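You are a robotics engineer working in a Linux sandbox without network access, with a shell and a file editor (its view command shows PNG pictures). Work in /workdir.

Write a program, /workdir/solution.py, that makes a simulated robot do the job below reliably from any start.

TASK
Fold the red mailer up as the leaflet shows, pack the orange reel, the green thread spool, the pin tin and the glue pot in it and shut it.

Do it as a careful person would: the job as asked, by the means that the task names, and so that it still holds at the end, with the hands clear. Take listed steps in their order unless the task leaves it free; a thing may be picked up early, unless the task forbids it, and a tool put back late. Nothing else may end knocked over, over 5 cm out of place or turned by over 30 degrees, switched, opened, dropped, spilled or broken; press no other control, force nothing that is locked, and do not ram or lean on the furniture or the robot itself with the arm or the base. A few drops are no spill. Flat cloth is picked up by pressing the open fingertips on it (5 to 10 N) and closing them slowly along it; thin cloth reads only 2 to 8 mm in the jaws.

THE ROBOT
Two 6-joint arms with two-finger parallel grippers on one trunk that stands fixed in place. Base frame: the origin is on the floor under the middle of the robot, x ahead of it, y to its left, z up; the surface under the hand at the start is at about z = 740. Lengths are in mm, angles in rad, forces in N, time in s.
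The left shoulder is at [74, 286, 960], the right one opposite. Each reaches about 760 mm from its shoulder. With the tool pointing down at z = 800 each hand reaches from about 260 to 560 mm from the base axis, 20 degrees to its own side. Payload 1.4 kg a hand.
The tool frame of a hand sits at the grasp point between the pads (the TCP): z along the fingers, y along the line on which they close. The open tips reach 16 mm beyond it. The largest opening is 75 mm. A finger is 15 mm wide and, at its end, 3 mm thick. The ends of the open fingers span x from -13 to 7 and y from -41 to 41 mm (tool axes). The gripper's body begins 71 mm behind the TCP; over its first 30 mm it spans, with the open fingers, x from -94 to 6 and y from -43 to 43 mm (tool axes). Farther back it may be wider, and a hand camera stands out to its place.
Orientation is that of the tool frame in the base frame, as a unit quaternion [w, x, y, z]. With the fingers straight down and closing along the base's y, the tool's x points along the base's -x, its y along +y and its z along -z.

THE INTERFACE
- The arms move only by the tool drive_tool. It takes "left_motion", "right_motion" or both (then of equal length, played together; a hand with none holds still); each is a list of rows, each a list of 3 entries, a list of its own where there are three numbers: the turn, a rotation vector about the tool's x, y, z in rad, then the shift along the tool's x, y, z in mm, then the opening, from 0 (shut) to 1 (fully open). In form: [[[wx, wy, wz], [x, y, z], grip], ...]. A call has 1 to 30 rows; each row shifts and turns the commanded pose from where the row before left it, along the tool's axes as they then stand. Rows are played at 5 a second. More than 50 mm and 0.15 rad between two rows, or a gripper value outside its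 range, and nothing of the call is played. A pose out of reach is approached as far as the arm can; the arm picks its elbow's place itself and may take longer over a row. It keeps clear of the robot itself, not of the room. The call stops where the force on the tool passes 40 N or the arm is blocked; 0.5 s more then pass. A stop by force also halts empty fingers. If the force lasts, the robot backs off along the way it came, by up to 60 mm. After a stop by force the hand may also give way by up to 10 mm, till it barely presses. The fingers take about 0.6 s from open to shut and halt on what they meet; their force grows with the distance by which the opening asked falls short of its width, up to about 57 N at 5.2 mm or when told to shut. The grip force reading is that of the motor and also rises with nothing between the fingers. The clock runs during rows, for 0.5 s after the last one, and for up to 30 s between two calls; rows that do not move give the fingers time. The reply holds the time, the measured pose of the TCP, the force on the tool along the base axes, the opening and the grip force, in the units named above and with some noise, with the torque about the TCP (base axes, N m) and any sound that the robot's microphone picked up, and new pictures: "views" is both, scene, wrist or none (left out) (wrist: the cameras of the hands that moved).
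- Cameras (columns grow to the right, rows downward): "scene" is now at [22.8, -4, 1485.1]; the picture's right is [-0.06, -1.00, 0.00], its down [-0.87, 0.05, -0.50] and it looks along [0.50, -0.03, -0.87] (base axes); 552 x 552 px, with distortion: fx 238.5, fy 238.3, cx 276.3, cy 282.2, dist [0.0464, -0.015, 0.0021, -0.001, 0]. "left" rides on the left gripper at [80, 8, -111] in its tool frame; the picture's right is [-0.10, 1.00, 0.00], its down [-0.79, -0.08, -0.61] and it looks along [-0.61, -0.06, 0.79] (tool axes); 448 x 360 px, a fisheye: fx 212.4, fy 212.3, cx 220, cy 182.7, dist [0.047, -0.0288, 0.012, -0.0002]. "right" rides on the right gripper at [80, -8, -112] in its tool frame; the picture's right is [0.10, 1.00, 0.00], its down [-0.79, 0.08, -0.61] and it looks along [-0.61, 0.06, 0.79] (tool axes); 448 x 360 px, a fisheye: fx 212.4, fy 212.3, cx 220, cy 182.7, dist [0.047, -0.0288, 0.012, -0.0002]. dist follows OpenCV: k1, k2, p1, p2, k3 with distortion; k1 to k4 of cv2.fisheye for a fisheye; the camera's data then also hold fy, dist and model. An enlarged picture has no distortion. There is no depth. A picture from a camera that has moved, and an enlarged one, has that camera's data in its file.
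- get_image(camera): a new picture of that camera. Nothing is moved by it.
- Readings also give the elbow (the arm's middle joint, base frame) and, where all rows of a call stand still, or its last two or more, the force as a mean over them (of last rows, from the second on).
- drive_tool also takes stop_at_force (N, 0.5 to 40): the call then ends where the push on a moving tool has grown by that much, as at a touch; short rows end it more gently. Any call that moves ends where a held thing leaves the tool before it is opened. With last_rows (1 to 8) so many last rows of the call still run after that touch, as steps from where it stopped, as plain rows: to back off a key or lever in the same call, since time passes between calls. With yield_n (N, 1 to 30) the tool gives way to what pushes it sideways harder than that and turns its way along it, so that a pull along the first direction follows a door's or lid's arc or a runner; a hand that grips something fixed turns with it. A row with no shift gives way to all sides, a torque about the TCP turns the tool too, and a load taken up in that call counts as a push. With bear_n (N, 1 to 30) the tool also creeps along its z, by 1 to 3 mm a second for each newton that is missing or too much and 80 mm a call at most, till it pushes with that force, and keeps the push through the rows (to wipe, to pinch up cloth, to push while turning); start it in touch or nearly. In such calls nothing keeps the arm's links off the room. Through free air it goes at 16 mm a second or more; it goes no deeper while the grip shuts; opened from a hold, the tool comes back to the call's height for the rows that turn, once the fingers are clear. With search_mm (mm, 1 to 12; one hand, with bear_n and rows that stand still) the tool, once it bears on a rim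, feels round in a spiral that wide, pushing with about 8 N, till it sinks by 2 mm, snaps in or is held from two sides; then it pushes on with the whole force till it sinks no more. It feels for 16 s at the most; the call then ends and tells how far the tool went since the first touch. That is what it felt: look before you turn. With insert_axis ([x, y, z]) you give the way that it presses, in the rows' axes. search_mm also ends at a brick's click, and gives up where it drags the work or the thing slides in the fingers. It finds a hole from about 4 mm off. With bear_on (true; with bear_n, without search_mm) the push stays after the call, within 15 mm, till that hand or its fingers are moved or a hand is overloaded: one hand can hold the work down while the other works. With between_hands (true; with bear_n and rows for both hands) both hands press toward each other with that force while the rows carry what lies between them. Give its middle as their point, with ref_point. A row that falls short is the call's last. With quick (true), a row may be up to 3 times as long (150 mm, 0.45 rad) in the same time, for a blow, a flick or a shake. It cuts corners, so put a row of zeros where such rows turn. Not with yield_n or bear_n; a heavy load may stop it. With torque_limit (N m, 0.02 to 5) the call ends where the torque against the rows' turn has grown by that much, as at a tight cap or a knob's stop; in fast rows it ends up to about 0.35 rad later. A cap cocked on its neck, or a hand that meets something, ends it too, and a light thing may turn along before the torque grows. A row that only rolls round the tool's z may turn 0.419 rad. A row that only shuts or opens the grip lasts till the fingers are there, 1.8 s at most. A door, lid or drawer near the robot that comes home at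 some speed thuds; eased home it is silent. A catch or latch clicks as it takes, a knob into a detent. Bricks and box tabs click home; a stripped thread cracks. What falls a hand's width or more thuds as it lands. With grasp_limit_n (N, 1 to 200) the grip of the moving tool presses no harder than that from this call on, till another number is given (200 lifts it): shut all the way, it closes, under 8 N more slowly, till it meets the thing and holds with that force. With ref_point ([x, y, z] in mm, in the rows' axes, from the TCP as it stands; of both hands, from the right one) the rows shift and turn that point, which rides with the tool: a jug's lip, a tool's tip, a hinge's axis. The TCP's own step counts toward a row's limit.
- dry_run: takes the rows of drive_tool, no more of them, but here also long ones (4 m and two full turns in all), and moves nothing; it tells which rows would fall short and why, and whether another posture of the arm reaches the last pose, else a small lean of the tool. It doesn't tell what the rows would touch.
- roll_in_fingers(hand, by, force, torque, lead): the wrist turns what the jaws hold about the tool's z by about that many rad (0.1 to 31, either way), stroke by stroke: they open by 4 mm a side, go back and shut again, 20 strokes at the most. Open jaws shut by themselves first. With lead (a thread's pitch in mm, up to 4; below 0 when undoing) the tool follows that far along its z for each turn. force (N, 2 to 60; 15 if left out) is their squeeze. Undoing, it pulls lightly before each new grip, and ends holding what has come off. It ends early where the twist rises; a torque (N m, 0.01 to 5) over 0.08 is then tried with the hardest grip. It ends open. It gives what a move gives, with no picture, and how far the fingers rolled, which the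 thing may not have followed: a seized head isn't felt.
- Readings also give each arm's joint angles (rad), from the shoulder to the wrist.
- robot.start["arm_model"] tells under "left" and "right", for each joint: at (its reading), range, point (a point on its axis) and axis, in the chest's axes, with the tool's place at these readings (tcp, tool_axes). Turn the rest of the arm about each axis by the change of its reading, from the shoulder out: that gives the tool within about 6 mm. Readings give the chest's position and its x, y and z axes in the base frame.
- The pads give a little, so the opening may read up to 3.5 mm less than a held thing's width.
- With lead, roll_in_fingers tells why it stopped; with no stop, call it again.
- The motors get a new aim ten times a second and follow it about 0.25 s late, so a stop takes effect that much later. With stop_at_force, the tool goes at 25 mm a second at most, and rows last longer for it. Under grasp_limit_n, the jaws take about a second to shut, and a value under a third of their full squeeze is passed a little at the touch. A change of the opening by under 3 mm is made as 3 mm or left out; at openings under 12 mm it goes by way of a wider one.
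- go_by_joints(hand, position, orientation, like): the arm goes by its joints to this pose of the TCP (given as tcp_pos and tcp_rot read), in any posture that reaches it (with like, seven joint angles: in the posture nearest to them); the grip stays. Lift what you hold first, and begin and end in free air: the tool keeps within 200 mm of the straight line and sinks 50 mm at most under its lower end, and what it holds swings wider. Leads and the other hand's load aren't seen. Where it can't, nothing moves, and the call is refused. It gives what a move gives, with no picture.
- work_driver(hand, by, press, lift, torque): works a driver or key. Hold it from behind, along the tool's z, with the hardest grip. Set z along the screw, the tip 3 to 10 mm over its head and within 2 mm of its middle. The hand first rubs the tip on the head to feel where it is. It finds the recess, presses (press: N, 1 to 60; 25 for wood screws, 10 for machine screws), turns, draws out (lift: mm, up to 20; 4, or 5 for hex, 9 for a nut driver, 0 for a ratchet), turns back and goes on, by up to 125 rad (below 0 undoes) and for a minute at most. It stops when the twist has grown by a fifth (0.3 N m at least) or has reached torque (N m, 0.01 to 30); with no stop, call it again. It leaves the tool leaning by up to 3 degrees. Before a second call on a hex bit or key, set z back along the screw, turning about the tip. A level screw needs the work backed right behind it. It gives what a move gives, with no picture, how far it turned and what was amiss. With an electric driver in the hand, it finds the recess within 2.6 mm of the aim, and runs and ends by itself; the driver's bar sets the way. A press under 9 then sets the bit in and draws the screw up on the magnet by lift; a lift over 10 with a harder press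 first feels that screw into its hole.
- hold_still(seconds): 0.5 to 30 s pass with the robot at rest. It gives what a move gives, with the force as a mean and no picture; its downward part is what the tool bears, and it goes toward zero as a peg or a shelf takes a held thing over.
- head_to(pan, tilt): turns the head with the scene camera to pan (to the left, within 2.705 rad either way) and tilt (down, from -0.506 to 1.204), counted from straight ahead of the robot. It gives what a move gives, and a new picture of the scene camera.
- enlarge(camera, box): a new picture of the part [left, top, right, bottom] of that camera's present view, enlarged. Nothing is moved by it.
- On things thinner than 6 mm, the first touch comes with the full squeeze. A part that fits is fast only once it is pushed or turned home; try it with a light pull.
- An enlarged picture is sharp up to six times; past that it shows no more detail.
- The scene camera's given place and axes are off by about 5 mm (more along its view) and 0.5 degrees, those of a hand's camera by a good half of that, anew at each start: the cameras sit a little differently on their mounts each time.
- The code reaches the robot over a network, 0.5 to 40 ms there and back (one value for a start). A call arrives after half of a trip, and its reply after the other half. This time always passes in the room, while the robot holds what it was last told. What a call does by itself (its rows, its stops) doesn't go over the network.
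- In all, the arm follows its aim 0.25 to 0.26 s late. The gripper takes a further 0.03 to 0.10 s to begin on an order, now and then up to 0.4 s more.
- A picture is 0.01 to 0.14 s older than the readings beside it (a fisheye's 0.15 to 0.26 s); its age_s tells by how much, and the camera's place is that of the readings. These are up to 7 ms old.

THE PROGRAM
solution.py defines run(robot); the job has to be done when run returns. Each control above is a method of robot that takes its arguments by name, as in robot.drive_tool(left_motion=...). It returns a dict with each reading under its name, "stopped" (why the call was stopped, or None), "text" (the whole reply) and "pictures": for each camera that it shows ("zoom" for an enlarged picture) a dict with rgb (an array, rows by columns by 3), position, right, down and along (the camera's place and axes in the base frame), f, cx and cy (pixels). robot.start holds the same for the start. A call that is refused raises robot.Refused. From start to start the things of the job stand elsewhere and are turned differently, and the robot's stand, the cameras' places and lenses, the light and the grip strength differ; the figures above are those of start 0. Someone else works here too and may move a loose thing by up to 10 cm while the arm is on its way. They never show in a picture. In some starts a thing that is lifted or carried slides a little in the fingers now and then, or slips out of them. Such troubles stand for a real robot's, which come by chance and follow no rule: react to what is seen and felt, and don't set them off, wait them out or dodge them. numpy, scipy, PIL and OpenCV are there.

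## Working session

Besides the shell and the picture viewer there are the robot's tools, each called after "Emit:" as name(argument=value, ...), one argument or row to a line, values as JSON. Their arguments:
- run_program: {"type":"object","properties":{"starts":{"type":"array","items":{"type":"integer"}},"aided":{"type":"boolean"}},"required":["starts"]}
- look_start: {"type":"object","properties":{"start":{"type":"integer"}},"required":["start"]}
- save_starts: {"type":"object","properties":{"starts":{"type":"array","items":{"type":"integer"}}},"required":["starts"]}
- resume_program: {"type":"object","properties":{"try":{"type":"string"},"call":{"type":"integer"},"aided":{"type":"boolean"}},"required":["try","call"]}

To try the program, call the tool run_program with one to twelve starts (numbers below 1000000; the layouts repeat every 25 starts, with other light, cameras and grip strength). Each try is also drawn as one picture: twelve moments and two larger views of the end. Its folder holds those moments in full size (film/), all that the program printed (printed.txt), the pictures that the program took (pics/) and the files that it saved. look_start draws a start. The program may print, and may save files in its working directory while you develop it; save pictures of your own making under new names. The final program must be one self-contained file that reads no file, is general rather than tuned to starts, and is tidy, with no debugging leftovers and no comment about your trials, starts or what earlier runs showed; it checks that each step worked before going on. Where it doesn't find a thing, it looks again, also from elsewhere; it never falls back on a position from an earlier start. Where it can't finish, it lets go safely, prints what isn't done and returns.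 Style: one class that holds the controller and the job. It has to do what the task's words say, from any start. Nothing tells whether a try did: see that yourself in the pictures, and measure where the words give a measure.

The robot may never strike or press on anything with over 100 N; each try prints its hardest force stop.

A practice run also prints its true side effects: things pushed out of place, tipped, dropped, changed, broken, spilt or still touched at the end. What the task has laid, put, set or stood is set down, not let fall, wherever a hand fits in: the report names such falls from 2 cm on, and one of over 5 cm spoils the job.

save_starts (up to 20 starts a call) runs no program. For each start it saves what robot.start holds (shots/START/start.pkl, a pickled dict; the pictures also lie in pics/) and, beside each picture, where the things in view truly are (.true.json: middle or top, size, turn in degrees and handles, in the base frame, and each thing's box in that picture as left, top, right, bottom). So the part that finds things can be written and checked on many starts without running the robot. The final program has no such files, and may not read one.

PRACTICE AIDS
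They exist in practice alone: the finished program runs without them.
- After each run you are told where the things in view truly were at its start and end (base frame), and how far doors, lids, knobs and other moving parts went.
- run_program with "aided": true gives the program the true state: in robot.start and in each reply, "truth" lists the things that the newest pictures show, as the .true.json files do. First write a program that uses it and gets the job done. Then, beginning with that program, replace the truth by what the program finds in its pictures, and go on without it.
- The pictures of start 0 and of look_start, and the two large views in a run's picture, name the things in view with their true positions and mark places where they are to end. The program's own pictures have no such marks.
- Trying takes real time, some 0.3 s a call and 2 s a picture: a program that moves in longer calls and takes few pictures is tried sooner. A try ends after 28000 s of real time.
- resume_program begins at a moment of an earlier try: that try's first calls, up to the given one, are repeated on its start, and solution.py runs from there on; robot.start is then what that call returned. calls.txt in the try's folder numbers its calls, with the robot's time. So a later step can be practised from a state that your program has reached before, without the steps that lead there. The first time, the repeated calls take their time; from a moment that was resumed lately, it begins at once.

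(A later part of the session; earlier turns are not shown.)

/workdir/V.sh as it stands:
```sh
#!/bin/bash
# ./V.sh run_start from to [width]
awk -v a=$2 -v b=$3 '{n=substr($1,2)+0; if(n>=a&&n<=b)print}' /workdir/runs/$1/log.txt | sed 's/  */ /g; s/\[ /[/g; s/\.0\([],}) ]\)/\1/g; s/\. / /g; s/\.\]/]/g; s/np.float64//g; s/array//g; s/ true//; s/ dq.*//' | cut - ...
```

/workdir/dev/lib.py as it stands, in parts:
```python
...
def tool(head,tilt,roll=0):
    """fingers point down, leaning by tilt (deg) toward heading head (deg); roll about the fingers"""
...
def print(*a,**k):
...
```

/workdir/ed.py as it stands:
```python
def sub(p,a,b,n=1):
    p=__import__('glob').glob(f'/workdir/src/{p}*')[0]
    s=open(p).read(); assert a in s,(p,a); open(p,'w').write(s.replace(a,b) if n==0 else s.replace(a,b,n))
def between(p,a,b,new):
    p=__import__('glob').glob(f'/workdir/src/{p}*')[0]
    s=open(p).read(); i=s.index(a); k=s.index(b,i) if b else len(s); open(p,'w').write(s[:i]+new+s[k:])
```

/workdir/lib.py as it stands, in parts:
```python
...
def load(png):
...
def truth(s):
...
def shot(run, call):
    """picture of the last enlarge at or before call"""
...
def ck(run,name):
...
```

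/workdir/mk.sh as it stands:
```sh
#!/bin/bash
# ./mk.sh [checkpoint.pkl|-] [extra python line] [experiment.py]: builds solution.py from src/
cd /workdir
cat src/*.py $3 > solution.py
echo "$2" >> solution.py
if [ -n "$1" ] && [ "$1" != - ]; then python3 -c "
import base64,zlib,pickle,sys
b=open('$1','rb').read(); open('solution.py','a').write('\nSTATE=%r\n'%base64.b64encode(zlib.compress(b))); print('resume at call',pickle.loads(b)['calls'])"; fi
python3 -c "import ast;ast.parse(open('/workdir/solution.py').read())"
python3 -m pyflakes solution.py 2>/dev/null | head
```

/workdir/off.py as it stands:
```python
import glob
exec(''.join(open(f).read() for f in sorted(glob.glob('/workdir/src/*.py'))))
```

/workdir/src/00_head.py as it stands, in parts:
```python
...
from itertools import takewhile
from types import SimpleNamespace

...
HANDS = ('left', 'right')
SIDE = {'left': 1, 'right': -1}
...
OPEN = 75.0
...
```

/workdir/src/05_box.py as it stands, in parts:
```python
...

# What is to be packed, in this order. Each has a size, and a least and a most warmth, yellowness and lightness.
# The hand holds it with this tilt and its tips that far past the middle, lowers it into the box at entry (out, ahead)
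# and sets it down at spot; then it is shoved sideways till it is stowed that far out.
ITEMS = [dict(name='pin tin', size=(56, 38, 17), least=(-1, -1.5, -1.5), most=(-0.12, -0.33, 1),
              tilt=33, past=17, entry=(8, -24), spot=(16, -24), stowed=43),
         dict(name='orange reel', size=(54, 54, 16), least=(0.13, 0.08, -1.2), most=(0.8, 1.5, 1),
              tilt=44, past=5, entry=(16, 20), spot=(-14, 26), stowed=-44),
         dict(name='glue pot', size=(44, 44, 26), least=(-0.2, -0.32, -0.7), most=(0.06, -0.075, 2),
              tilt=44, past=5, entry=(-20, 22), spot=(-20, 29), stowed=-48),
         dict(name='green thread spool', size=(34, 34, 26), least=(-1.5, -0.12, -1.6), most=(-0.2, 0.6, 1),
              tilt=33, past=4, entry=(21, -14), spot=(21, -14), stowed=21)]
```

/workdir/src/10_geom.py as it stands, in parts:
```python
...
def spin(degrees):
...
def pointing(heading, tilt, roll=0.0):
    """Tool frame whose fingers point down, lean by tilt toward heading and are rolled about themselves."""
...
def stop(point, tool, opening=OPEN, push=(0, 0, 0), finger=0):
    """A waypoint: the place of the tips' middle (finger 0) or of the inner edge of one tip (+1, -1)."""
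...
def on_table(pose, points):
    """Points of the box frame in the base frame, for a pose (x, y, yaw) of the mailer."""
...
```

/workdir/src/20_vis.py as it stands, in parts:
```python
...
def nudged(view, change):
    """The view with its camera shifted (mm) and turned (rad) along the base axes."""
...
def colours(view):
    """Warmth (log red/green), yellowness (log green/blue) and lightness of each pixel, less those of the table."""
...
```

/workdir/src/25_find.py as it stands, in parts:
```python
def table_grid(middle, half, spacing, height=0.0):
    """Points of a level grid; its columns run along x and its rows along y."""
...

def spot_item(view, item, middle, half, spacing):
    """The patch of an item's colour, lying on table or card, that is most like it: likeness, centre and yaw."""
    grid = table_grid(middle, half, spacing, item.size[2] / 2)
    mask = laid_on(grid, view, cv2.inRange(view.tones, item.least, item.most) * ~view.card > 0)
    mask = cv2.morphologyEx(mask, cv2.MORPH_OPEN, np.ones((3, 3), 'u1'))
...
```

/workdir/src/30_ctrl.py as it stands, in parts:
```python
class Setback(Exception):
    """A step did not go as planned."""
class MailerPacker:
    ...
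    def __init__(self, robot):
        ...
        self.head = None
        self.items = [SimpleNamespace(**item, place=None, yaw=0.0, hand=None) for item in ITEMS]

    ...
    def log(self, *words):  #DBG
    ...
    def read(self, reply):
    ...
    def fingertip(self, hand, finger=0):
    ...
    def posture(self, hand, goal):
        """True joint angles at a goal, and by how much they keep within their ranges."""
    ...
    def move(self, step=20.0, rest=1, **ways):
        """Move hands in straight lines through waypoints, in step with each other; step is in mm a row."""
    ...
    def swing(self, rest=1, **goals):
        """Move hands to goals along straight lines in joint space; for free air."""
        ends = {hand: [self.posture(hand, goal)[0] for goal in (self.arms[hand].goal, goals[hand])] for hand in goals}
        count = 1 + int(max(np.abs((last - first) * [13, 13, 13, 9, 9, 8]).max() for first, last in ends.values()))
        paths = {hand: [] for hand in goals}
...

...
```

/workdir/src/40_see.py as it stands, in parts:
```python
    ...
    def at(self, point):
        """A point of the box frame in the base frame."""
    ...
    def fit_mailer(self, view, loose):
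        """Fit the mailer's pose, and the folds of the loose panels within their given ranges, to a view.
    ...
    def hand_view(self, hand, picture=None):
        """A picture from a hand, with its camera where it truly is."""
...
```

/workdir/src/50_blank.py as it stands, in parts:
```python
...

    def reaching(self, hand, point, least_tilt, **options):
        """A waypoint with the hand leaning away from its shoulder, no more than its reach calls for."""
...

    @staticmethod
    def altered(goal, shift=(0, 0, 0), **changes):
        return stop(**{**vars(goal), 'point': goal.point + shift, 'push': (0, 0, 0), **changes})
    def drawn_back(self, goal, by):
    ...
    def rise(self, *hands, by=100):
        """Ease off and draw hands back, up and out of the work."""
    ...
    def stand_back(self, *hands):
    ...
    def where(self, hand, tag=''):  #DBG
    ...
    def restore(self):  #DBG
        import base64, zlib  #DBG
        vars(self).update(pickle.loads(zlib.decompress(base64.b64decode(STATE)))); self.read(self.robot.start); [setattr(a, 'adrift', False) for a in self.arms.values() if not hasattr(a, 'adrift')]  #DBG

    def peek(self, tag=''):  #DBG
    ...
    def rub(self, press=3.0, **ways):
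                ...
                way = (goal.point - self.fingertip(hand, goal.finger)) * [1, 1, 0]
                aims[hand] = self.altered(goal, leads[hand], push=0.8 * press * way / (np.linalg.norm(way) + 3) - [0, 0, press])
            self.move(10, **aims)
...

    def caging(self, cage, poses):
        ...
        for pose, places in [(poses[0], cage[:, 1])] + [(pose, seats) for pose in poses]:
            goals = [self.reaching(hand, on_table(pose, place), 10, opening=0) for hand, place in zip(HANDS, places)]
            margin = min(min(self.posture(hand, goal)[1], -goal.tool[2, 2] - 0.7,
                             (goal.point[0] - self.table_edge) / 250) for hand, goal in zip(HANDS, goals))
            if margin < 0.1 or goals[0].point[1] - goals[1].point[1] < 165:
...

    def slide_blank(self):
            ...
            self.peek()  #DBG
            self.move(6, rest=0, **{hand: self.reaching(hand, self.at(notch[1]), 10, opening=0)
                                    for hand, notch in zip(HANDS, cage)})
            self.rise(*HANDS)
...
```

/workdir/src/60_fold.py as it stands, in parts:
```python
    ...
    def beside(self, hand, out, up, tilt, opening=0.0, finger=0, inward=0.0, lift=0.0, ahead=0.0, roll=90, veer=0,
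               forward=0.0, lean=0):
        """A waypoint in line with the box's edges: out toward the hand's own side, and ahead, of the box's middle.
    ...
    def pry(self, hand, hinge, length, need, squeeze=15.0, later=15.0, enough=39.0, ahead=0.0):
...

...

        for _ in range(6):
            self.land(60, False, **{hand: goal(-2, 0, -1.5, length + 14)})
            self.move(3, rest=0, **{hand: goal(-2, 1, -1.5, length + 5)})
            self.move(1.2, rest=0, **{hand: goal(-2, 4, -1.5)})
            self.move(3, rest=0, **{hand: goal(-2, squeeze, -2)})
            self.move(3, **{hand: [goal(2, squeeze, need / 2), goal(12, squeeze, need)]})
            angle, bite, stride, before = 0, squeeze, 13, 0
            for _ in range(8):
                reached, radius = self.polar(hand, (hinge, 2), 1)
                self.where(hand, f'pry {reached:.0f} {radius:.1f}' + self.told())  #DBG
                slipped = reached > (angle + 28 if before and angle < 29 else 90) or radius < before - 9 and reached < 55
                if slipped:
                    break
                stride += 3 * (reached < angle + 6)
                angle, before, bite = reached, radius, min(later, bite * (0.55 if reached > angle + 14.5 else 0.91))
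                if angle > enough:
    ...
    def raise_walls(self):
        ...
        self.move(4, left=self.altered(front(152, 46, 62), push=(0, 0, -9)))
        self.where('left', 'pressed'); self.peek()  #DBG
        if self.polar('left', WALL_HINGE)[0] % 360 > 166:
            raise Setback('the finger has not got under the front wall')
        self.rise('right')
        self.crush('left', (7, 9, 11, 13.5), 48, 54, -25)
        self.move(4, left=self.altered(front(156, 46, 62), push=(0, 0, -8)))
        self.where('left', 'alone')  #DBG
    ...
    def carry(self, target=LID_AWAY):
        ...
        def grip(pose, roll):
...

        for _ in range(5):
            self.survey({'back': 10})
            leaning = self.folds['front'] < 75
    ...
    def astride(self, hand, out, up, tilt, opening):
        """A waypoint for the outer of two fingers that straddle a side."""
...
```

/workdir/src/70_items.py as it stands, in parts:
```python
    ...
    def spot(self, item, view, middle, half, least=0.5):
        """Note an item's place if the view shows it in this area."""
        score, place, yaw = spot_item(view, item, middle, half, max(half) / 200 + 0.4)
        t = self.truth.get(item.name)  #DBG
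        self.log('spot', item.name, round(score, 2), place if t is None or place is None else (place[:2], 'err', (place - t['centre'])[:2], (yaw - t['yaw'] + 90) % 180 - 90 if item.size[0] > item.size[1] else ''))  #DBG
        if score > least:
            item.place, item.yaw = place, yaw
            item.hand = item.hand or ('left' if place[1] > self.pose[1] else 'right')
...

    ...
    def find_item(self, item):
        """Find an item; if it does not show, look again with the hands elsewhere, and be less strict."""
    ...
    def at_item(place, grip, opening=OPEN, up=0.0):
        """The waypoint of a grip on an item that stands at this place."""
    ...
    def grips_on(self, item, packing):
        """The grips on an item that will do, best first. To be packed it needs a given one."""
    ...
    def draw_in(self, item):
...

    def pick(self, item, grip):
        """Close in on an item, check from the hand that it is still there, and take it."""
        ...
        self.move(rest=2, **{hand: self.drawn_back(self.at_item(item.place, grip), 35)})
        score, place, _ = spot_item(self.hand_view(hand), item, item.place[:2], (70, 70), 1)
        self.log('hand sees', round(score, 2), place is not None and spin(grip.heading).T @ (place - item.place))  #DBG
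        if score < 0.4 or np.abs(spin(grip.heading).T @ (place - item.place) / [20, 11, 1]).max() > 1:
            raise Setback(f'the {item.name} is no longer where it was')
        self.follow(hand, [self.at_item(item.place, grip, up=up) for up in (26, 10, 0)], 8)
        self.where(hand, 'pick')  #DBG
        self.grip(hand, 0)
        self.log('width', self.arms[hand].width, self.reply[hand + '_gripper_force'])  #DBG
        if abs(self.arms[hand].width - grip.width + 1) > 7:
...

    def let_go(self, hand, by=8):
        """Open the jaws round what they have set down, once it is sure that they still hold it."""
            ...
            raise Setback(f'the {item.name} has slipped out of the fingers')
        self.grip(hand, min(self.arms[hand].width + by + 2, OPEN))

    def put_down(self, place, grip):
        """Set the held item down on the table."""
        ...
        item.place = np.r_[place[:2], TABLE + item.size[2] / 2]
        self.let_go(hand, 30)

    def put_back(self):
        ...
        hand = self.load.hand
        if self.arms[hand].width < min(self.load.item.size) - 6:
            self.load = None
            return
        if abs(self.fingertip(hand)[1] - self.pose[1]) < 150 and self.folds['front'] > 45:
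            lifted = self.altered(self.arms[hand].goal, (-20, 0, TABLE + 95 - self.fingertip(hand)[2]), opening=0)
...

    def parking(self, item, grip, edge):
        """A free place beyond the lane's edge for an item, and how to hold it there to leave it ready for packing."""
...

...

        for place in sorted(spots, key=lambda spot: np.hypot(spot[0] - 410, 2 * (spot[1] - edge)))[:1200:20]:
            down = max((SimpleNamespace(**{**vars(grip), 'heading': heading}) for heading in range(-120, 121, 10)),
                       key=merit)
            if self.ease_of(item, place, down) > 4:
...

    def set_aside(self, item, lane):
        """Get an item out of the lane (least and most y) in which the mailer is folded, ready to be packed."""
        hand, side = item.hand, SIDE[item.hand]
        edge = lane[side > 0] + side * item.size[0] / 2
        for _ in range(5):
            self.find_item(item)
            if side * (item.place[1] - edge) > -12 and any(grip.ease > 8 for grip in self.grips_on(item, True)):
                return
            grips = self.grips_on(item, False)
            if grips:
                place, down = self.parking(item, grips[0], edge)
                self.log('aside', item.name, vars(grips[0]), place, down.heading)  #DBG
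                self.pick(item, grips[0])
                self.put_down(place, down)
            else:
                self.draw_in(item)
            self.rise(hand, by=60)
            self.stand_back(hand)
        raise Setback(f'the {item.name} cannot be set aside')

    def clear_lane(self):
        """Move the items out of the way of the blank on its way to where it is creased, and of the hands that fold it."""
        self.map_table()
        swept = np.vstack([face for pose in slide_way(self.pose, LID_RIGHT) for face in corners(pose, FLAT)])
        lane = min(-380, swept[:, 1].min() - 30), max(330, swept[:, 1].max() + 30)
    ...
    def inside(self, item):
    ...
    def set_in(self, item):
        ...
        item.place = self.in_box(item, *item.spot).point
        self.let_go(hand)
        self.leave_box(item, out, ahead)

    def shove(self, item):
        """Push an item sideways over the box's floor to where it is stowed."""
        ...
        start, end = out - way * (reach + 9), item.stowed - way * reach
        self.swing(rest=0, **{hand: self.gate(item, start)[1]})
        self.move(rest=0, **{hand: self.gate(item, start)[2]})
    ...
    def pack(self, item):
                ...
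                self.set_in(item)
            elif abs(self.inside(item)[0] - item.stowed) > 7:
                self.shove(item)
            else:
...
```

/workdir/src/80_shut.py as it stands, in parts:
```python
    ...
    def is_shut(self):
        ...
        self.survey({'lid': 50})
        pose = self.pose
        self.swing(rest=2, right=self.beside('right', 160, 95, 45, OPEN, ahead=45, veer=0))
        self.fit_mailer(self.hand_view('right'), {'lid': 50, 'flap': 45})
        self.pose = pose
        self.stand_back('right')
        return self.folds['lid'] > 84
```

```bash
cd /workdir; cat > e1.py <<'E'
exec(open('ed.py').read())
between('50','    def reaching(','    @staticmethod\n    def altered','''    def reaching(self, hand, point, push=(0, 0, 0)):
        """A waypoint for shut fingers that lean away from the shoulder, no more than the arm's reach calls for."""
        heading, tried = np.degrees(np.arctan2(point[1] - 300 * SIDE[hand], point[0] - 60)), []
        for tilt in range(10, 37, 2):
            goal = stop(point, pointing(heading, tilt), 0, push)
            tried.append((self.posture(hand, goal)[1], goal))
            if tried[-1][0] > 0.3:
                break
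        return max(tried, key=lambda entry: entry[0])[1]

''')
sub('50',"aims[hand] = self.altered(goal, leads[hand], push=0.8 * press * way / (np.linalg.norm(way) + 3) - [0, 0, press])",
"push = 0.8 * press * way / (np.linalg.norm(way) + 3) - [0, 0, press]\n                aims[hand] = self.reaching(hand, goal.point + leads[hand], push)")
sub('50',"self.reaching(hand, on_table(pose, place), 10, opening=0)","self.reaching(hand, on_table(pose, place))")
sub('50',"""            margin = min(min(self.posture(hand, goal)[1], -goal.tool[2, 2] - 0.7,
                             (goal.point[0] - self.table_edge) / 250) for hand, goal in zip(HANDS, goals))""",
"""            margin = min(min(self.posture(hand, goal)[1], (goal.point[0] - self.table_edge) / 250)
                         for hand, goal in zip(HANDS, goals))""")
sub('50',"""self.reaching(hand, self.at(notch[1]), 10, opening=0)
                                    for hand, notch in zip(HANDS, cage)})""","self.reaching(hand, self.at(notch[1])) for hand, notch in zip(HANDS, cage)})")
sub('30',"""        ends = {hand: [self.posture(hand, goal)[0] for goal in (self.arms[hand].goal, goals[hand])] for hand in goals}
""","""        if min(self.posture(hand, goal)[1] for hand, goal in goals.items()) < -0.3:
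            raise Setback('the work is out of reach')
        ends = {hand: [self.posture(hand, goal)[0] for goal in (self.arms[hand].goal, goals[hand])] for hand in goals}
""")
sub('30',"SimpleNamespace(**item, place=None, yaw=0.0, hand=None)","SimpleNamespace(**item, place=None, yaw=0.0, hand=None, upset=False)")
sub('70','''    def pick(self, item, grip):''','''    def lay_flat(self, item, grip):
        """Brush over an item that the fingers have lost, a little above its height: if it is on edge, it lies down."""
        across = spin(item.yaw % 180 - 90)[:, 0]
        start, end = (self.at_item(item.place + by * across, grip, 0, item.size[2] + 4) for by in (-48, 22))
        self.swing(rest=0, **{item.hand: self.drawn_back(start, 70)})
        self.move(8, **{item.hand: [start, end]})
        self.where(item.hand, 'brushed ' + str(self.truth.get(item.name, {}).get('centre')))  #DBG
        item.upset = False

    def pick(self, item, grip):''')
sub('70',"""        self.grip(hand, 0)
        self.log('width'""","""        item.upset = True
        self.grip(hand, 0)
        self.log('width'""")
sub('70',"""        self.grip(hand, min(self.arms[hand].width + by + 2, OPEN))
""","""        self.grip(hand, min(self.arms[hand].width + by + 2, OPEN))
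        item.upset = False
""")
between('70',"        for _ in range(5):\n            self.find_item(item)","            self.rise(hand, by=60)","""        for _ in range(6):
            self.find_item(item)
            grips = self.grips_on(item, False)
            if not grips:
                self.draw_in(item)
            elif item.upset:
                self.lay_flat(item, grips[0])
            elif side * (item.place[1] - edge) > -12 and any(grip.ease > 8 for grip in self.grips_on(item, True)):
                return
            else:
                place, down = self.parking(item, grips[0], edge)
                self.log('aside', item.name, vars(grips[0]), place, down.heading)  #DBG
                self.pick(item, grips[0])
                self.put_down(place, down)
""")
between('70',"    def shove(self, item):","        self.swing(rest=0, **{hand: self.gate(item, start)[1]})",'''    def stroke_for(self, item):
        """From and to how far out a fingertip must go to stow an item; None if it need not, or finds no room."""
        out, reach = self.inside(item)[0], item.size[0] / 2 + 0.2 * item.size[2]
        way = np.sign(item.stowed - out)
        start, end = out - way * (reach + 9), item.stowed - way * reach
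        if abs(item.stowed - out) > 7 and abs(start) < 70:
            return start, end

    def shove(self, item, start, end):
        """Push an item sideways over the box's floor."""
        hand, way, ahead = item.hand, np.sign(end - start), np.clip(self.inside(item)[1], -16, 24) + 5
''')
sub('70',"""            elif abs(self.inside(item)[0] - item.stowed) > 7:
                self.shove(item)""","""            elif self.stroke_for(item):
                self.shove(item, *self.stroke_for(item))""")
sub('80',"""        self.peek()  #DBG

    def press_lid""","""        self.peek()  #DBG
        if np.linalg.norm(goal.point + shift - self.fingertip('right', goal.finger)) > 15:
            self.move(5, right=[astride(58, 114), astride(51, 115), on_face(44, 100, 56), on_face(40, 70)])
            raise Setback('the lid does not go down')

    def press_lid""")
sub('80',"""        pose = self.pose
        self.swing(rest=2, right=self.beside('right', 160, 95, 45, OPEN, ahead=45, veer=0))
        self.fit_mailer(self.hand_view('right'), {'lid': 50, 'flap': 45})
        self.pose = pose
        self.stand_back('right')
""","""        if self.folds['lid'] > 55:
            pose = self.pose
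            self.swing(rest=2, right=self.beside('right', 160, 95, 45, OPEN, ahead=45, veer=0))
            self.fit_mailer(self.hand_view('right'), {'lid': 50, 'flap': 45})
            self.pose = pose
            self.stand_back('right')
""")
sub('50',"; [setattr(a, 'adrift', False) for a in self.arms.values() if not hasattr(a, 'adrift')]  #DBG","; [setattr(i, 'upset', False) for i in self.items]; globals().get('PATCH', id)(self)  #DBG")
E
python3 e1.py; python3 cagesim.py | cut -c1-90; grep -h "survey.*'lid': [0-9]*} " runs/09*/log.txt runs/087*/log.txt | sed "s/.*{'lid': \([0-9]*\)}.*/\1/" | tr '\n' ' '
```

```text
(337, -34, -105) 11/11 | 3/11 -1/9 STUCK | 11/11
(373, -74, 115) 10/10 | 9/9 | 4/10 7/7
(386, -66, -84) 14/14 | 6/14 9/9 | 14/14
(395, 3, -121) 9/9 | 8/8 | 9/9
(396, -145, -81) 14/14 | 14/14 | 14/14
(407, 78, -111) 10/10 | 10/10 | 10/10
(417, 49, -95) 12/12 | 12/12 | 12/12
(422, -47, -74) 15/15 | 7/15 9/9 | 7/15 9/9
(422, 54, -94) 12/12 | 13/13 | 13/13
(426, 31, -86) 13/13 | 14/14 | 14/14
(435, 49, -92) 13/13 | 13/13 | 13/13
(436, 106, -90) 13/13 | 10/12 3/3 | 13/13
(436, 107, -90) 13/13 | 12/12 | 13/13
(438, -148, -71) 15/15 | 12/16 5/5 | 15/15
(441, -41, -75) 15/15 | 15/15 | 14/14
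(451, -97, -70) 15/15 | 15/15 | 15/15
(452, -166, -95) 12/12 | 13/13 | 12/12
(473, -121, -131) 9/9 | 12/12 | 8/8
(475, -125, 100) 10/12 3/3 | 9/11 3/3 | 10/12 3/3
(475, -85, 148) 6/6 | 6/6 | 6/6
(475, -39, 80) 12/14 3/3 | 12/14 3/3 | 12/14 3/3
(476, 43, 158) 4/4 | 5/5 | 5/5
(479, -229, -32) 10/20 11/11 | 9/20 12/12 | 11/21 11/11
(485, -96, -94) 12/12 | 12/12 | 12/12
(498, -161, 66) 8/16 9/9 | 9/16 8/8 | 13/15 3/3
(521, 46, 146) 6/6 | 6/6 | 5/5
112 139 109 119 114 114 130 116 112 35 35 35 35 35 34 111 116 119 120 112 92 114 110 95 103 98 116 101 
```

```bash
cd /workdir; ./mk.sh runs/092_start225/ck_wings.pkl "def PATCH(j): j.items[0].upset=True; j.calls=661; [setattr(a,'adrift',True) for a in j.arms.values()]"
```

```text
resume at call 644
```

Emit:
resume_program(
  try="092_start225",
  call=661,
  aided=true,
)

```text
start 225: the program ran to its end; ended at 1189 s after 51 calls; force stops 1, the hardest at 40 N; side effects: none; picture: runs/093_start225/film.png
truly, at the start (base frame, mm): red mailer middle [451.0, -97.0, 741.0], turned -70.0 degrees; orange reel middle [391.0, 200.0, 748.0], turned 45.0 degrees; red mailer inside top [455.0, -96.0, 743.0], turned -70.0 degrees; green thread spool middle [435.0, 292.0, 753.0], turned -106.0 degrees; pin tin middle [441.0, -368.0, 748.0], turned -40.0 degrees; glue pot middle [523.0, -369.0, 753.0], turned 74.0 degrees; red mailer right front ear middle [410.0, -234.0, 741.0], turned to -0.0 degrees (shut 90.0, open 0.0); red mailer left front ear middle [332.0, -18.0, 741.0], turned to -0.0 degrees (shut 90.0, open 0.0); red mailer left inner wall middle [387.0, 80.0, 741.0], turned to 0.0 degrees (shut 90.0, open 0.0); red mailer left wall top middle [398.0, 50.0, 741.0], turned to 0.0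 degrees (shut 90.0, open 0.0); red mailer left outer wall middle [409.0, 19.0, 741.0], turned to -0.0 degrees (shut 90.0, open 0.0); red mailer front wall middle [370.0, -126.0, 741.0], turned to 0.0 degrees (shut 90.0, open 0.0); red mailer right outer wall middle [493.0, -213.0, 741.0], turned to -0.0 degrees (shut 90.0, open 0.0); red mailer right wall top middle [504.0, -243.0, 741.0], turned to 0.0 degrees (shut 90.0, open 0.0); red mailer right inner wall middle [515.0, -274.0, 741.0], turned to 0.0 degrees (shut 90.0, open 0.0); red mailer left back ear middle [492.0, 40.0, 741.0], turned to 0.0 degrees (shut 90.0, open 0.0)
truly, at the end (base frame, mm): red mailer middle [408.0, -1.0, 741.0], turned -90.0 degrees; orange reel middle [483.0, 411.0, 748.0], turned 60.0 degrees; red mailer inside top [412.0, -1.0, 743.0], turned -90.0 degrees; green thread spool middle [408.0, 347.0, 753.0], turned -106.0 degrees; pin tin middle [509.0, -368.0, 759.0], turned -51.0 degrees; glue pot middle [387.0, -455.0, 753.0], turned 89.0 degrees; leaflet middle [643.0, 401.0, 873.0], turned -88.0 degrees
truly, parts that move: red mailer right front ear turns from 90 (shut) to 0 (open) degrees: -0 at the start, -39.4 to 164.2 on the way, 89.5 at the end; red mailer left front ear turns from 90 (shut) to 0 (open) degrees: -0 at the start, -39.4 to 162.1 on the way, 89.5 at the end; red mailer left inner wall turns from 90 (shut) to 0 (open) degrees: 0 at the start, 0 to 109.9 on the way, 90.8 at the end; red mailer left wall top turns from 90 (shut) to 0 (open) degrees: 0 at the start, -0.2 to 98.8 on the way, 88.5 at the end; red mailer left outer wall turns from 90 (shut) to 0 (open) degrees: -0 at the start, -0 to 90.5 on the way, 89.5 at the end; red mailer front wall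 turns from 90 (shut) to 0 (open) degrees: 0 at the start, 0 to 151.7 on the way, 90.4 at the end; red mailer right outer wall turns from 90 (shut) to 0 (open) degrees: -0 at the start, -0 to 90.5 on the way, 89.5 at the end; red mailer right wall top turns from 90 (shut) to 0 (open) degrees: 0 at the start, -0.1 to 98 on the way, 88.5 at the end
Setback: the pin tin is no longer where it was
Setback: the pin tin is no longer where it was
Setback: the pin tin is no longer where it was
Setback: the pin tin is no longer where it was
Not done: packing the pin tin, packing the orange reel, packing the glue pot, packing the green thread spool, shutting the lid
```

```bash
cd /workdir; ./V.sh 093_start225 0 2000 200; ls runs/093_start225/pics | grep png | tr '\n' ' '; python3 - <<'E'
from PIL import Image
import glob,os
fs=sorted(glob.glob('/workdir/runs/093_start225/pics/*.png'),key=lambda f:int(os.path.basename(f).split('_')[0]))
fs=[f for f in fs if not os.path.basename(f).startswith('000')][:8]
W=Image.new('RGB',(1600,800))
for i,f in enumerate(fs):
    im=Image.open(f).convert('RGB'); im.thumbnail((400,400)); W.paste(im,(i%4*400,i//4*400))
W.save('/workdir/pics/m1.png')
E
```

```text
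#662 survey [408.8 -0.3 -90 ] {'back': 89} 173 0.76 0.026 | [408, -1] -90 t0 
#662 spot pin tin 0 None
#663 spot pin tin 0.73 (([486.8, -392 ]), 'err', ([4.8, -6 ]), 27)
#666 brushed [511, -367, 759] r [383.6 99.2 30.3] e [0.9 0.5 1.3] F [1.2 -7 1.3] w 0.0
#670 spot pin tin 0.58 (([515.8, -373.7]), 'err', ([6.8, -5.7]), 15)
#670 pack pin tin {'heading': 54, 'turned': 90, 'tilt': 33, 'past': 17, 'width': 56, 'ease': (25)}
#673 hand sees 0.8 [14 13.3 0 ]
#673 == SETBACK the pin tin is no longer where it was
#674 == | [408, -1] -90 t0 rbe=90 row=90 rwt=88 rliw=92 riw=91 rfre=90 bw=89 tfl=17
#679 == failed | [408, -1] -90 t0 
#680 survey [408.8 -0.4 -90 ] {'back': 89} 169 0.81 0.025 | [408, -1] -90 t0 
#680 spot pin tin 0 None
#681 spot pin tin 0.57 (([515.7, -373.6]), 'err', ([6.7, -5.6]), 27)
#681 pack pin tin {'heading': 66, 'turned': 90, 'tilt': 33, 'past': 17, 'width': 56, 'ease': (25)}
#684 hand sees 0.81 [17.4 11.9 0 ]
#684 == SETBACK the pin tin is no longer where it was
#685 == | [408, -1] -90 t0 rbe=90 row=90 rwt=88 rliw=92 riw=91 rfre=90 bw=89 tfl=17
#690 == failed | [408, -1] -90 t0 
#691 survey [408.8 -0.3 -90 ] {'back': 89} 172 0.76 0.026 | [408, -1] -90 t0 
#691 spot pin tin 0 None
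#692 spot pin tin 0.57 (([515.9, -373.6]), 'err', ([6.9, -5.6]), 27)
#692 pack pin tin {'heading': 66, 'turned': 90, 'tilt': 33, 'past': 17, 'width': 56, 'ease': (25)}
#695 hand sees 0.8 [17.1 12.2 0 ]
#695 == SETBACK the pin tin is no longer where it was
#696 == | [408, -1] -90 t0 rbe=90 row=90 rwt=88 rliw=92 riw=91 rfre=90 bw=89 tfl=17
#701 == failed | [408, -1] -90 t0 
#702 survey [408.8 -0.3 -90 ] {'back': 89} 172 0.76 0.026 | [408, -1] -90 t0 
#702 spot pin tin 0 None
#703 spot pin tin 0.57 (([515.7, -373.5]), 'err', ([6.7, -5.5]), 27)
#703 pack pin tin {'heading': 66, 'turned': 90, 'tilt': 33, 'past': 17, 'width': 56, 'ease': (25)}
#706 hand sees 0.81 [17.4 12.3 0 ]
#706 == SETBACK the pin tin is no longer where it was
#707 == | [408, -1] -90 t0 rbe=90 row=90 rwt=88 rliw=92 riw=91 rfre=90 bw=89 tfl=17
#712 == failed | [408, -1] -90 t0 
719_zoom.png 720_zoom.png 727_zoom.png 730_right.png 731_zoom.png 737_zoom.png 738_zoom.png 742_right.png 743_zoom.png 749_zoom.png 750_zoom.png 753_right.png 754_zoom.png 760_zoom.png 761_zoom.png 764_right.png 765_zoom.png 
```

View /workdir/pics/m1.png

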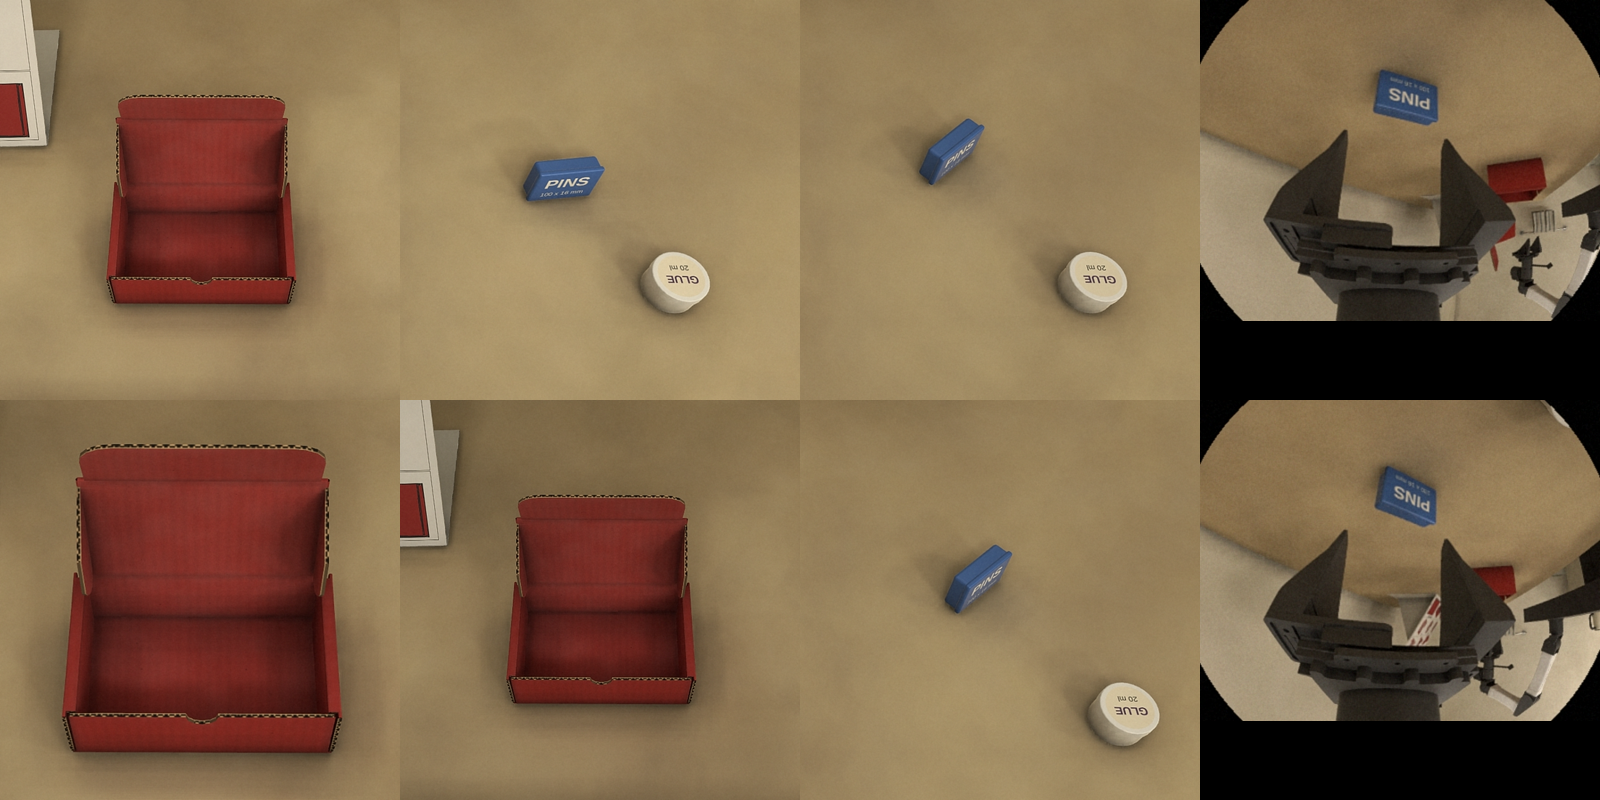

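```bash
cd /workdir; cat > t14.py <<'E'
exec(open('off.py').read()); exec(open('lib.py').read())
np.set_printoptions(precision=1,suppress=True)
he=lambda r:ck(r,'wings')['head_error']
def test(f,err,mid,tag):
    v=colours(nudged(load(f),err)); out=[]
    for size in ((56,38,17),(56,17,38),(38,17,56)):
        it=SimpleNamespace(**{**ITEMS[0],'size':size})
        s,p,y=spot_item(v,it,mid,(130,130),1.05); out.append(f'{s:.2f} {None if p is None else p[:2]-mid} {y}')
    print(tag,' | '.join(out))
e=he('092_start225')
test(shot('092_start225',663),e,(482,-386),'edge yaw -83')
test(shot('092_start225',678),e,(469,-412),'edge yaw 43')
test('runs/093_start225/pics/727_zoom.png',e,(509,-368),'edge yaw -51')
test(shot('092_start225',646),e,(488,-405),'flat')
import re
for r in ('208','214','217','218','219','220','221','222','223','226','227'):
    for l in open(f'runs/092_start{r}/log.txt'):
        m=re.match(r'#(\d+) spot pin tin 0\.[89]\d* \(array\(\[ *(\S+), *(\S+) *\]',l)
        if m and int(m.group(1))>95: test(shot('092_start'+r,int(m.group(1))),he('092_start'+r),(float(m.group(2)),float(m.group(3))),'flat '+r)
E
python3 t14.py
```

```text
edge yaw -83 0.73 [ 5.  -6.2] -58 | 0.90 [-2.  -0.3] -82 | 0.74 [-8.2  5. ] 80
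edge yaw 43 0.89 [ 4.6 -5.2] 46 | 0.94 [-2.2  1. ] 44 | 0.61 [-8.1  6.6] 22
edge yaw -51 0.57 [ 6.9 -5.8] -36 | 0.89 [-0.7 -0.1] -50 | 0.87 [-7.3  4.8] -54
flat 0.86 [-0.5 -1.4] -86 | 0.80 [-7.1  4.6] 84 | 0.70 [-13.5  10.3] 74
flat 208 0.90 [0.1 0. ] 62 | 0.92 [-8.7  2.8] 62 | 0.64 [-16.1   5.5] 44
flat 208 0.90 [-0.  0.] 62 | 0.93 [-8.8  2.8] 60 | 0.64 [-16.3   5.6] 44
flat 208 0.87 [-0.3 -0.1] -86 | 0.81 [-7.6  6.2] 84 | 0.67 [-13.9  11.6] 74
flat 214 0.88 [ 0.2 -0.1] -84 | 0.79 [-7.2  6.2] 84 | 0.00 None 0.0
flat 214 0.88 [-0.1  0.1] -84 | 0.80 [-7.3  6.4] 84 | 0.00 None 0.0
flat 214 0.88 [ 0.1 -0.1] -84 | 0.79 [-7.2  6.2] 84 | 0.68 [-13.5  12. ] 72
flat 217 0.88 [ 0.3 -0.1] -86 | 0.75 [-5.1  7.7] 74 | 0.72 [-10.1  14.7] 70
flat 217 0.88 [ 0.2 -0.1] -86 | 0.75 [-5.4  7.6] 72 | 0.72 [-10.3  14.6] 68
flat 217 0.86 [-0.1 -0. ] -84 | 0.76 [-5.3  7.6] 78 | 0.71 [-9.9 14.5] 68
flat 218 0.87 [-0.1  0.1] 70 | 0.83 [-5.9  6.5] 70 | 0.70 [-11.1  12.2] 66
flat 219 0.89 [ 0.  -0.1] -76 | 0.74 [-5.8  7.1] 82 | 0.75 [-11.   13.6] 68
flat 220 0.88 [-0.  -0.4] -86 | 0.77 [-6.1  5.9] 78 | 0.74 [-11.   11.4] 76
flat 221 0.87 [-0.2  0.4] -84 | 0.78 [-6.3  6.2] 78 | 0.74 [-11.1  11.4] 78
flat 221 0.87 [-0.1  0.3] -82 | 0.76 [-5.7  3.9] 82 | 0.80 [-9.9  6.9] -88
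flat 222 0.88 [-0. -0.] 60 | 0.84 [-4.9  6.9] 60 | 0.70 [-9.2 13. ] 60
flat 222 0.82 [ 0.3 -0. ] -82 | 0.83 [-1.9 -0.2] -86 | 0.61 [-6.9 -0.2] -64
flat 223 0.89 [0.1 0.1] -74 | 0.76 [-6.5  6.5] 84 | 0.74 [-12.2  12.3] 78
flat 226 0.86 [-0.  -0.1] -86 | 0.78 [-5.9  6.8] 76 | 0.72 [-11.  13.] 70
flat 227 0.88 [-0.  0.] -84 | 0.76 [-5.7  6.1] 78 | 0.74 [-10.7  11.5] 80
```

```bash
cd /workdir; cat > e2.py <<'E'
exec(open('ed.py').read())
sub('05',"""# What is to be packed, in this order. Each has a size, and a least and a most warmth, yellowness and lightness.
""","""# What is to be packed, in this order. Each has its size as it lies flat and as it may land after a slip,
# and a least and a most warmth, yellowness and lightness.
""")
sub('05',"size=(56, 38, 17), least=(-1, -1.5, -1.5), most=(-0.12, -0.33, 1),\n              tilt=33,","sizes=[(56, 38, 17), (56, 17, 38), (38, 17, 56)], least=(-1, -1.5, -1.5),\n              most=(-0.12, -0.33, 1), tilt=33,")
for s in ('(54, 54, 16)','(44, 44, 26)','(34, 34, 26)'): sub('05','size='+s,f'sizes=[{s}]')
sub('30',"SimpleNamespace(**item, place=None, yaw=0.0, hand=None, upset=False) for item in ITEMS]","SimpleNamespace(**item, size=item['sizes'][0], place=None, yaw=0.0, hand=None, upset=False)\n                      for item in ITEMS]")
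between('25',"def spot_item(","    mask = laid_on",'''def spot_item(view, item, size, middle, half, spacing):
    """The patch of an item's colour, lying on table or card, that is most like it: likeness, centre and yaw."""
    grid = table_grid(middle, half, spacing, size[2] / 2)
''')
sub('25',"item.size","size",0)
sub('70',"""        score, place, yaw = spot_item(view, item, middle, half, max(half) / 200 + 0.4)
""","""        score, place, yaw, size = max(((*spot_item(view, item, size, middle, half, max(half) / 200 + 0.4), size)
                                       for size in item.sizes[:None if item.upset else 1]), key=itemgetter(0))
""")
sub('70',"item.place, item.yaw = place, yaw","item.place, item.yaw, item.size = place, yaw, size")
sub('00',"from types","from operator import itemgetter\nfrom types")
sub('25',"key=lambda entry: entry[0]","key=itemgetter(0)")
sub('50',"key=lambda entry: entry[0]","key=itemgetter(0)")
between('70',"    def lay_flat(","    def pick(","")
sub('70',"        item.upset = True\n","")
sub('70',"        item.upset = False\n","")
sub('70',"spot_item(self.hand_view(hand), item, item.place[:2]","spot_item(self.hand_view(hand), item, item.size, item.place[:2]")
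sub('70',"""        if score < 0.4 or np.abs(spin(grip.heading).T @ (place - item.place) / [20, 11, 1]).max() > 1:
            raise Setback(f'the {item.name} is no longer where it was')
""","""        if score < 0.4 or np.linalg.norm(place - item.place) > 26:
            raise Setback(f'the {item.name} is no longer where it was')
        offset = spin(grip.heading).T @ (place - item.place)
        item.place = place - spin(grip.heading) @ np.clip(offset, (-5, -5, 0), (grip.tilt / 4, 5, 0))
""")
between('70',"    def let_go(","    def put_down(",'''    def still_holds(self):
        """Whether the load is still between the jaws. If it is lost, it may have landed on edge."""
        item = self.load.item
        if self.arms[self.load.hand].width < min(item.size) - 6:
            self.load, item.upset = None, len(item.sizes) > 1
        return bool(self.load)

    def let_go(self, by=8):
        """Open the jaws round what they have set down, once it is sure that they still hold it."""
        item, hand = self.load.item, self.load.hand
        self.where(hand, 'set ' + str(self.truth.get(item.name, {}).get('centre')))  #DBG
        if not self.still_holds():
            raise Setback(f'the {item.name} has slipped out of the fingers')
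        self.load = None
        self.grip(hand, min(self.arms[hand].width + by + 2, OPEN))

''')
sub('70',"self.let_go(hand, 30)","self.let_go(30)")
sub('70',"self.let_go(hand)","self.let_go()")
sub('70',"""        if self.arms[hand].width < min(self.load.item.size) - 6:
            self.load = None
            return
""","""        if not self.still_holds():
            return
""")
between('70',"    def set_aside(","            self.rise(hand, by=60)",'''    def set_aside(self, item, lane):
        """Get an item out of the lane (least and most y) in which the mailer is folded, ready to be packed.

        One that may stand on edge is set down at a slant, from which it lies down flat.
        """
        hand, side = item.hand, SIDE[item.hand]
        edge = lane[side > 0] + side * item.size[0] / 2
        for _ in range(6):
            self.find_item(item)
            clear = side * (item.place[1] - edge) > -12 and not item.upset
            if clear and any(grip.ease > 8 for grip in self.grips_on(item, True)):
                return
            grips = self.grips_on(item, False)
            tipping = [grip for grip in grips if item.upset and grip.turned % 180 == 90 and grip.tilt >= 30]
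            if grips:
                grip = (tipping or grips)[0]
                place, down = self.parking(item, grip, edge, grip.tilt - 36 * bool(tipping))
                self.log('aside', item.name, vars(grip), place, down.heading, down.tilt, item.size)  #DBG
                self.pick(item, grip)
                self.put_down(place, down)
                item.upset &= not tipping
            else:
                self.draw_in(item)
''')
sub('70',"def parking(self, item, grip, edge):","def parking(self, item, grip, edge, tilt):")
sub('70',"""            down = max((SimpleNamespace(**{**vars(grip), 'heading': heading}) for heading in range(-120, 121, 10)),
                       key=merit)""","""            down = max((SimpleNamespace(**{**vars(grip), 'heading': heading, 'tilt': tilt})
                        for heading in range(-120, 121, 10)), key=merit)""")
sub('50',"[setattr(i, 'upset', False) for i in self.items]","[vars(i).update(upset=False, sizes=d['sizes']) for i, d in zip(self.items, ITEMS)]")
E
python3 e2.py; ./mk.sh runs/092_start225/ck_wings.pkl "def PATCH(j): j.items[0].upset=True; j.calls=661; [setattr(a,'adrift',True) for a in j.arms.values()]"
```

```text
resume at call 644
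```

Emit:
resume_program(
  try="092_start225",
  call=661,
  aided=true,
)

```text
start 225: the program ran to its end; ended at 1452 s after 194 calls; force stops 0; side effects: none; picture: runs/094_start225/film.png
truly, at the start (base frame, mm): red mailer middle [451.0, -97.0, 741.0], turned -70.0 degrees; orange reel middle [391.0, 200.0, 748.0], turned 45.0 degrees; red mailer inside top [455.0, -96.0, 743.0], turned -70.0 degrees; green thread spool middle [435.0, 292.0, 753.0], turned -106.0 degrees; pin tin middle [441.0, -368.0, 748.0], turned -40.0 degrees; glue pot middle [523.0, -369.0, 753.0], turned 74.0 degrees; red mailer right front ear middle [410.0, -234.0, 741.0], turned to -0.0 degrees (shut 90.0, open 0.0); red mailer left front ear middle [332.0, -18.0, 741.0], turned to -0.0 degrees (shut 90.0, open 0.0); red mailer left inner wall middle [387.0, 80.0, 741.0], turned to 0.0 degrees (shut 90.0, open 0.0); red mailer left wall top middle [398.0, 50.0, 741.0], turned to 0.0 degrees (shut 90.0, open 0.0); red mailer left outer wall middle [409.0, 19.0, 741.0], turned to -0.0 degrees (shut 90.0, open 0.0); red mailer front wall middle [370.0, -126.0, 741.0], turned to 0.0 degrees (shut 90.0, open 0.0); red mailer right outer wall middle [493.0, -213.0, 741.0], turned to -0.0 degrees (shut 90.0, open 0.0); red mailer right wall top middle [504.0, -243.0, 741.0], turned to 0.0 degrees (shut 90.0, open 0.0); red mailer right inner wall middle [515.0, -274.0, 741.0], turned to 0.0 degrees (shut 90.0, open 0.0); red mailer left back ear middle [492.0, 40.0, 741.0], turned to 0.0 degrees (shut 90.0, open 0.0)
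truly, at the end (base frame, mm): red mailer middle [406.0, -5.0, 741.0], turned -87.0 degrees; green thread spool middle [393.0, 17.0, 756.0], turned -116.0 degrees; leaflet middle [643.0, 401.0, 873.0], turned -88.0 degrees
truly, parts that move: red mailer right front ear turns from 90 (shut) to 0 (open) degrees: -0 at the start, -0 to 89.5 on the way, 89.5 at the end; red mailer left front ear turns from 90 (shut) to 0 (open) degrees: -0 at the start, -0 to 89.5 on the way, 89.5 at the end; red mailer left inner wall turns from 90 (shut) to 0 (open) degrees: 0 at the start, 0 to 90.8 on the way, 90.8 at the end; red mailer left wall top turns from 90 (shut) to 0 (open) degrees: 0 at the start, 0 to 88.5 on the way, 88.5 at the end; red mailer left outer wall turns from 90 (shut) to 0 (open) degrees: -0 at the start, -0 to 89.5 on the way, 89.5 at the end; red mailer front wall turns from 90 (shut) to 0 (open) degrees: 0 at the start, 0 to 90.8 on the way, 89.2 at the end; red mailer right outer wall turns from 90 (shut) to 0 (open) degrees: -0 at the start, -0 to 89.5 on the way, 89.5 at the end; red mailer right wall top turns from 90 (shut) to 0 (open) degrees: 0 at the start, 0 to 88.5 on the way, 88.4 at the end
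The mailer is folded, packed and shut.
```

```bash
cd /workdir; ./V.sh 094_start225 0 2000 170 | grep -v "^#[0-9]* \(62\|43\|47\|56\)|" | head -50
```

```text
#662 survey [408.8 -0.3 -90 ] {'back': 89} 172 0.76 0.026 | [408, -1] -90 t0 
#662 spot pin tin 0 None
#663 spot pin tin 0.91 (([479.9, -386.3]), 'err', ([-2.1, -0.3]), 1)
#663 aside pin tin {'heading': 8, 'turned': 90, 'tilt': 30, 'past': 4, 'width': 56, 'ease': (25)} [410 -230 740] 0 -6 (56, 17, 38)
#667 hand sees 0.86 [-4.5 -3 0 ]
#670 pick r [385.5 75.1 7.2] e [0.8 -0.9 -1.5] F [1.1 -1.8 2.3] w 75.0
#671 width 55 56.8
#674 set [419, -226, 760] r [228.7 4.8 7.8] e [-1 -0.5 -0.2] F [0.6 0.9 3.3] w 55.0
#679 spot pin tin 0.87 (([419.9, -226.7]), 'err', ([0.9, -0.7]), -5)
#679 pack pin tin {'heading': -2, 'turned': 270, 'tilt': 33, 'past': 17, 'width': 56, 'ease': (25)}
#682 hand sees 0.89 [-1 -0.8 0 ]
#685 pick r [227.6 26.2 4.6] e [1.6 -3.3 -3.8] F [0 -0.7 2.5] w 75.0
#686 width 55.7 57.0
#689 survey [408.8 -0.3 -90 ] {} 175 0.77 0.027 | [408, -1] -90 t0 rwt=88 row=90 riw=91 rliw=92 frw=90 bw=89 tfl=17 leiw=91 lewt=88
#691 entry| [408, -1] -90 t0 frw=90 bw=89 riw=91 row=90 rwt=88 leiw=91 leow=90 lewt=88 lebe=90 r [8.4 -9 13.8] e [0.4 -2 -2.2] F [-0.8 -0.5 1.9] w 55.2
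#693 | [408, -1] -90 t0 frw=90 riw=91 rfre=90 bw=89 row=90 rwt=88 leiw=91 lefre=90 leow=90 lewt=88
#693 set [383, -19, 752] r [18 -7.9 9.2] e [2 -0.9 -0.8] F [-1.7 -2 5.9] w 55.2
#698 survey [408.8 -0.3 -90 ] {'back': 89} 168 0.8 0.024 | [408, -1] -90 t0 
#698 spot pin tin 0.78 (([387.8, -17.5]), 'err', ([4.8, 1.5]), 0)
#704 shoved| [408, -1] -90 t0 frw=90 bw=89 riw=91 row=90 rwt=88 leiw=91 leow=90 lewt=88 lebe=90 r [10.8 -10.2 11.5] e [-1.9 0.5 0.7] F [-6.2 5.1 -2.2] w 0.0
#705 | [408, -1] -90 t0 frw=90 bw=89 riw=91 rfre=90 row=90 rwt=88 leiw=91 lefre=90 leow=90 lewt=88
#710 survey [408.8 -0.3 -90 ] {'back': 89} 166 0.83 0.025 | [408, -1] -90 t0 
#710 spot pin tin 0.73 (([390., -44]), 'err', ([5., 1]), -8)
#710 == tin | [408, -1] -90 t0 
#711 survey [408.7 -0.3 -90 ] {'back': 89} 171 0.76 0.026 | [408, -1] -90 t0 
#711 spot orange reel 0 None
#712 spot orange reel 0.84 (([485.7, 411.8]), 'err', ([2.7, 0.8]), '')
#712 pack orange reel {'heading': 15, 'turned': 15, 'tilt': 44, 'past': 5, 'width': 54, 'ease': (25)}
#716 hand sees 0.94 [11 4.5 0 ]
#719 pick l [-412.3 80.3 8.2] e [1 -2.1 -0.2] F [-0.5 0.4 4 ] w 74.8
#720 width 52.4 56.9
#723 survey [408.8 -0.4 -90 ] {} 171 0.81 0.027 | [408, -1] -90 t0 lewt=88 leow=90 leiw=91 lebe=90 leliw=93 frw=90 bw=89 tfl=17 riw=91
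#725 entry| [408, -1] -90 t0 bw=89 leiw=91 frw=90 lebe=90 leow=90 lewt=88 riw=91 row=90 leliw=93 l [-18.8 22.5 13.9] e [-2.8 -2.5 -2.1] F [-4.7 -4.6 2.4] w 52.4
#727 | [412, -2] -91 t0 bw=89 riw=91 frw=90 row=90 rwt=88 rfre=90 leiw=91 lebe=90 leow=90
#727 set [439, -15, 751] l [14.2 31.4 11.3] e [0.2 0.4 1.3] F [-6.2 -3.9 2.8] w 52.4
#732 survey [411.9 -1.4 -90.7] {'back': 89} 174 0.81 0.067 | [412, -2] -91 t0 
#732 spot orange reel 0.81 (([445.2, -14.3]), 'err', ([6.2, 0.7]), '')
#738 shoved| [412, -3] -91 t0 bw=89 frw=90 riw=91 row=90 rwt=88 leiw=91 lebe=90 leow=90 lewt=88 l [12.6 31.3 12.1] e [-2 2.5 2.4] F [-7 -4.2 1.4] w 0.0
#739 | [412, -3] -91 t0 bw=89 frw=90 riw=91 row=90 rwt=88 rfre=90 leiw=91 lebe=90 leow=90
#744 survey [412.6 -2.5 -90.8] {'back': 89} 155 0.78 0.064 | [412, -3] -91 t0 
#744 spot orange reel 0.78 (([446.5, -44.5]), 'err', ([7.5, -0.5]), '')
#744 == reel | [412, -3] -91 t0 
#745 survey [412.5 -2.5 -90.8] {'back': 89} 162 0.79 0.064 | [412, -3] -91 t0 
#745 spot glue pot 0 None
#746 spot glue pot 0.91 (([386.7, -456.8]), 'err', ([-0.3, -1.8]), '')
#746 pack glue pot {'heading': -30, 'turned': 330, 'tilt': 44, 'past': 5, 'width': 44, 'ease': (25)}
#749 hand sees 0.93 [8.3 -2 0 ]
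#752 pick r [454.1 -14.6 8.4] e [-2.5 -0.4 -0.7] F [0.3 0.5 3 ] w 75.0
#753 width 42.1 57.0
#756 survey [412.5 -2.5 -90.8] {} 172 0.79 0.063 | [412, -3] -91 t0 row=90 rwt=88 riw=91 rliw=92 frw=90 bw=89 tfl=17 leiw=91 lewt=88
```

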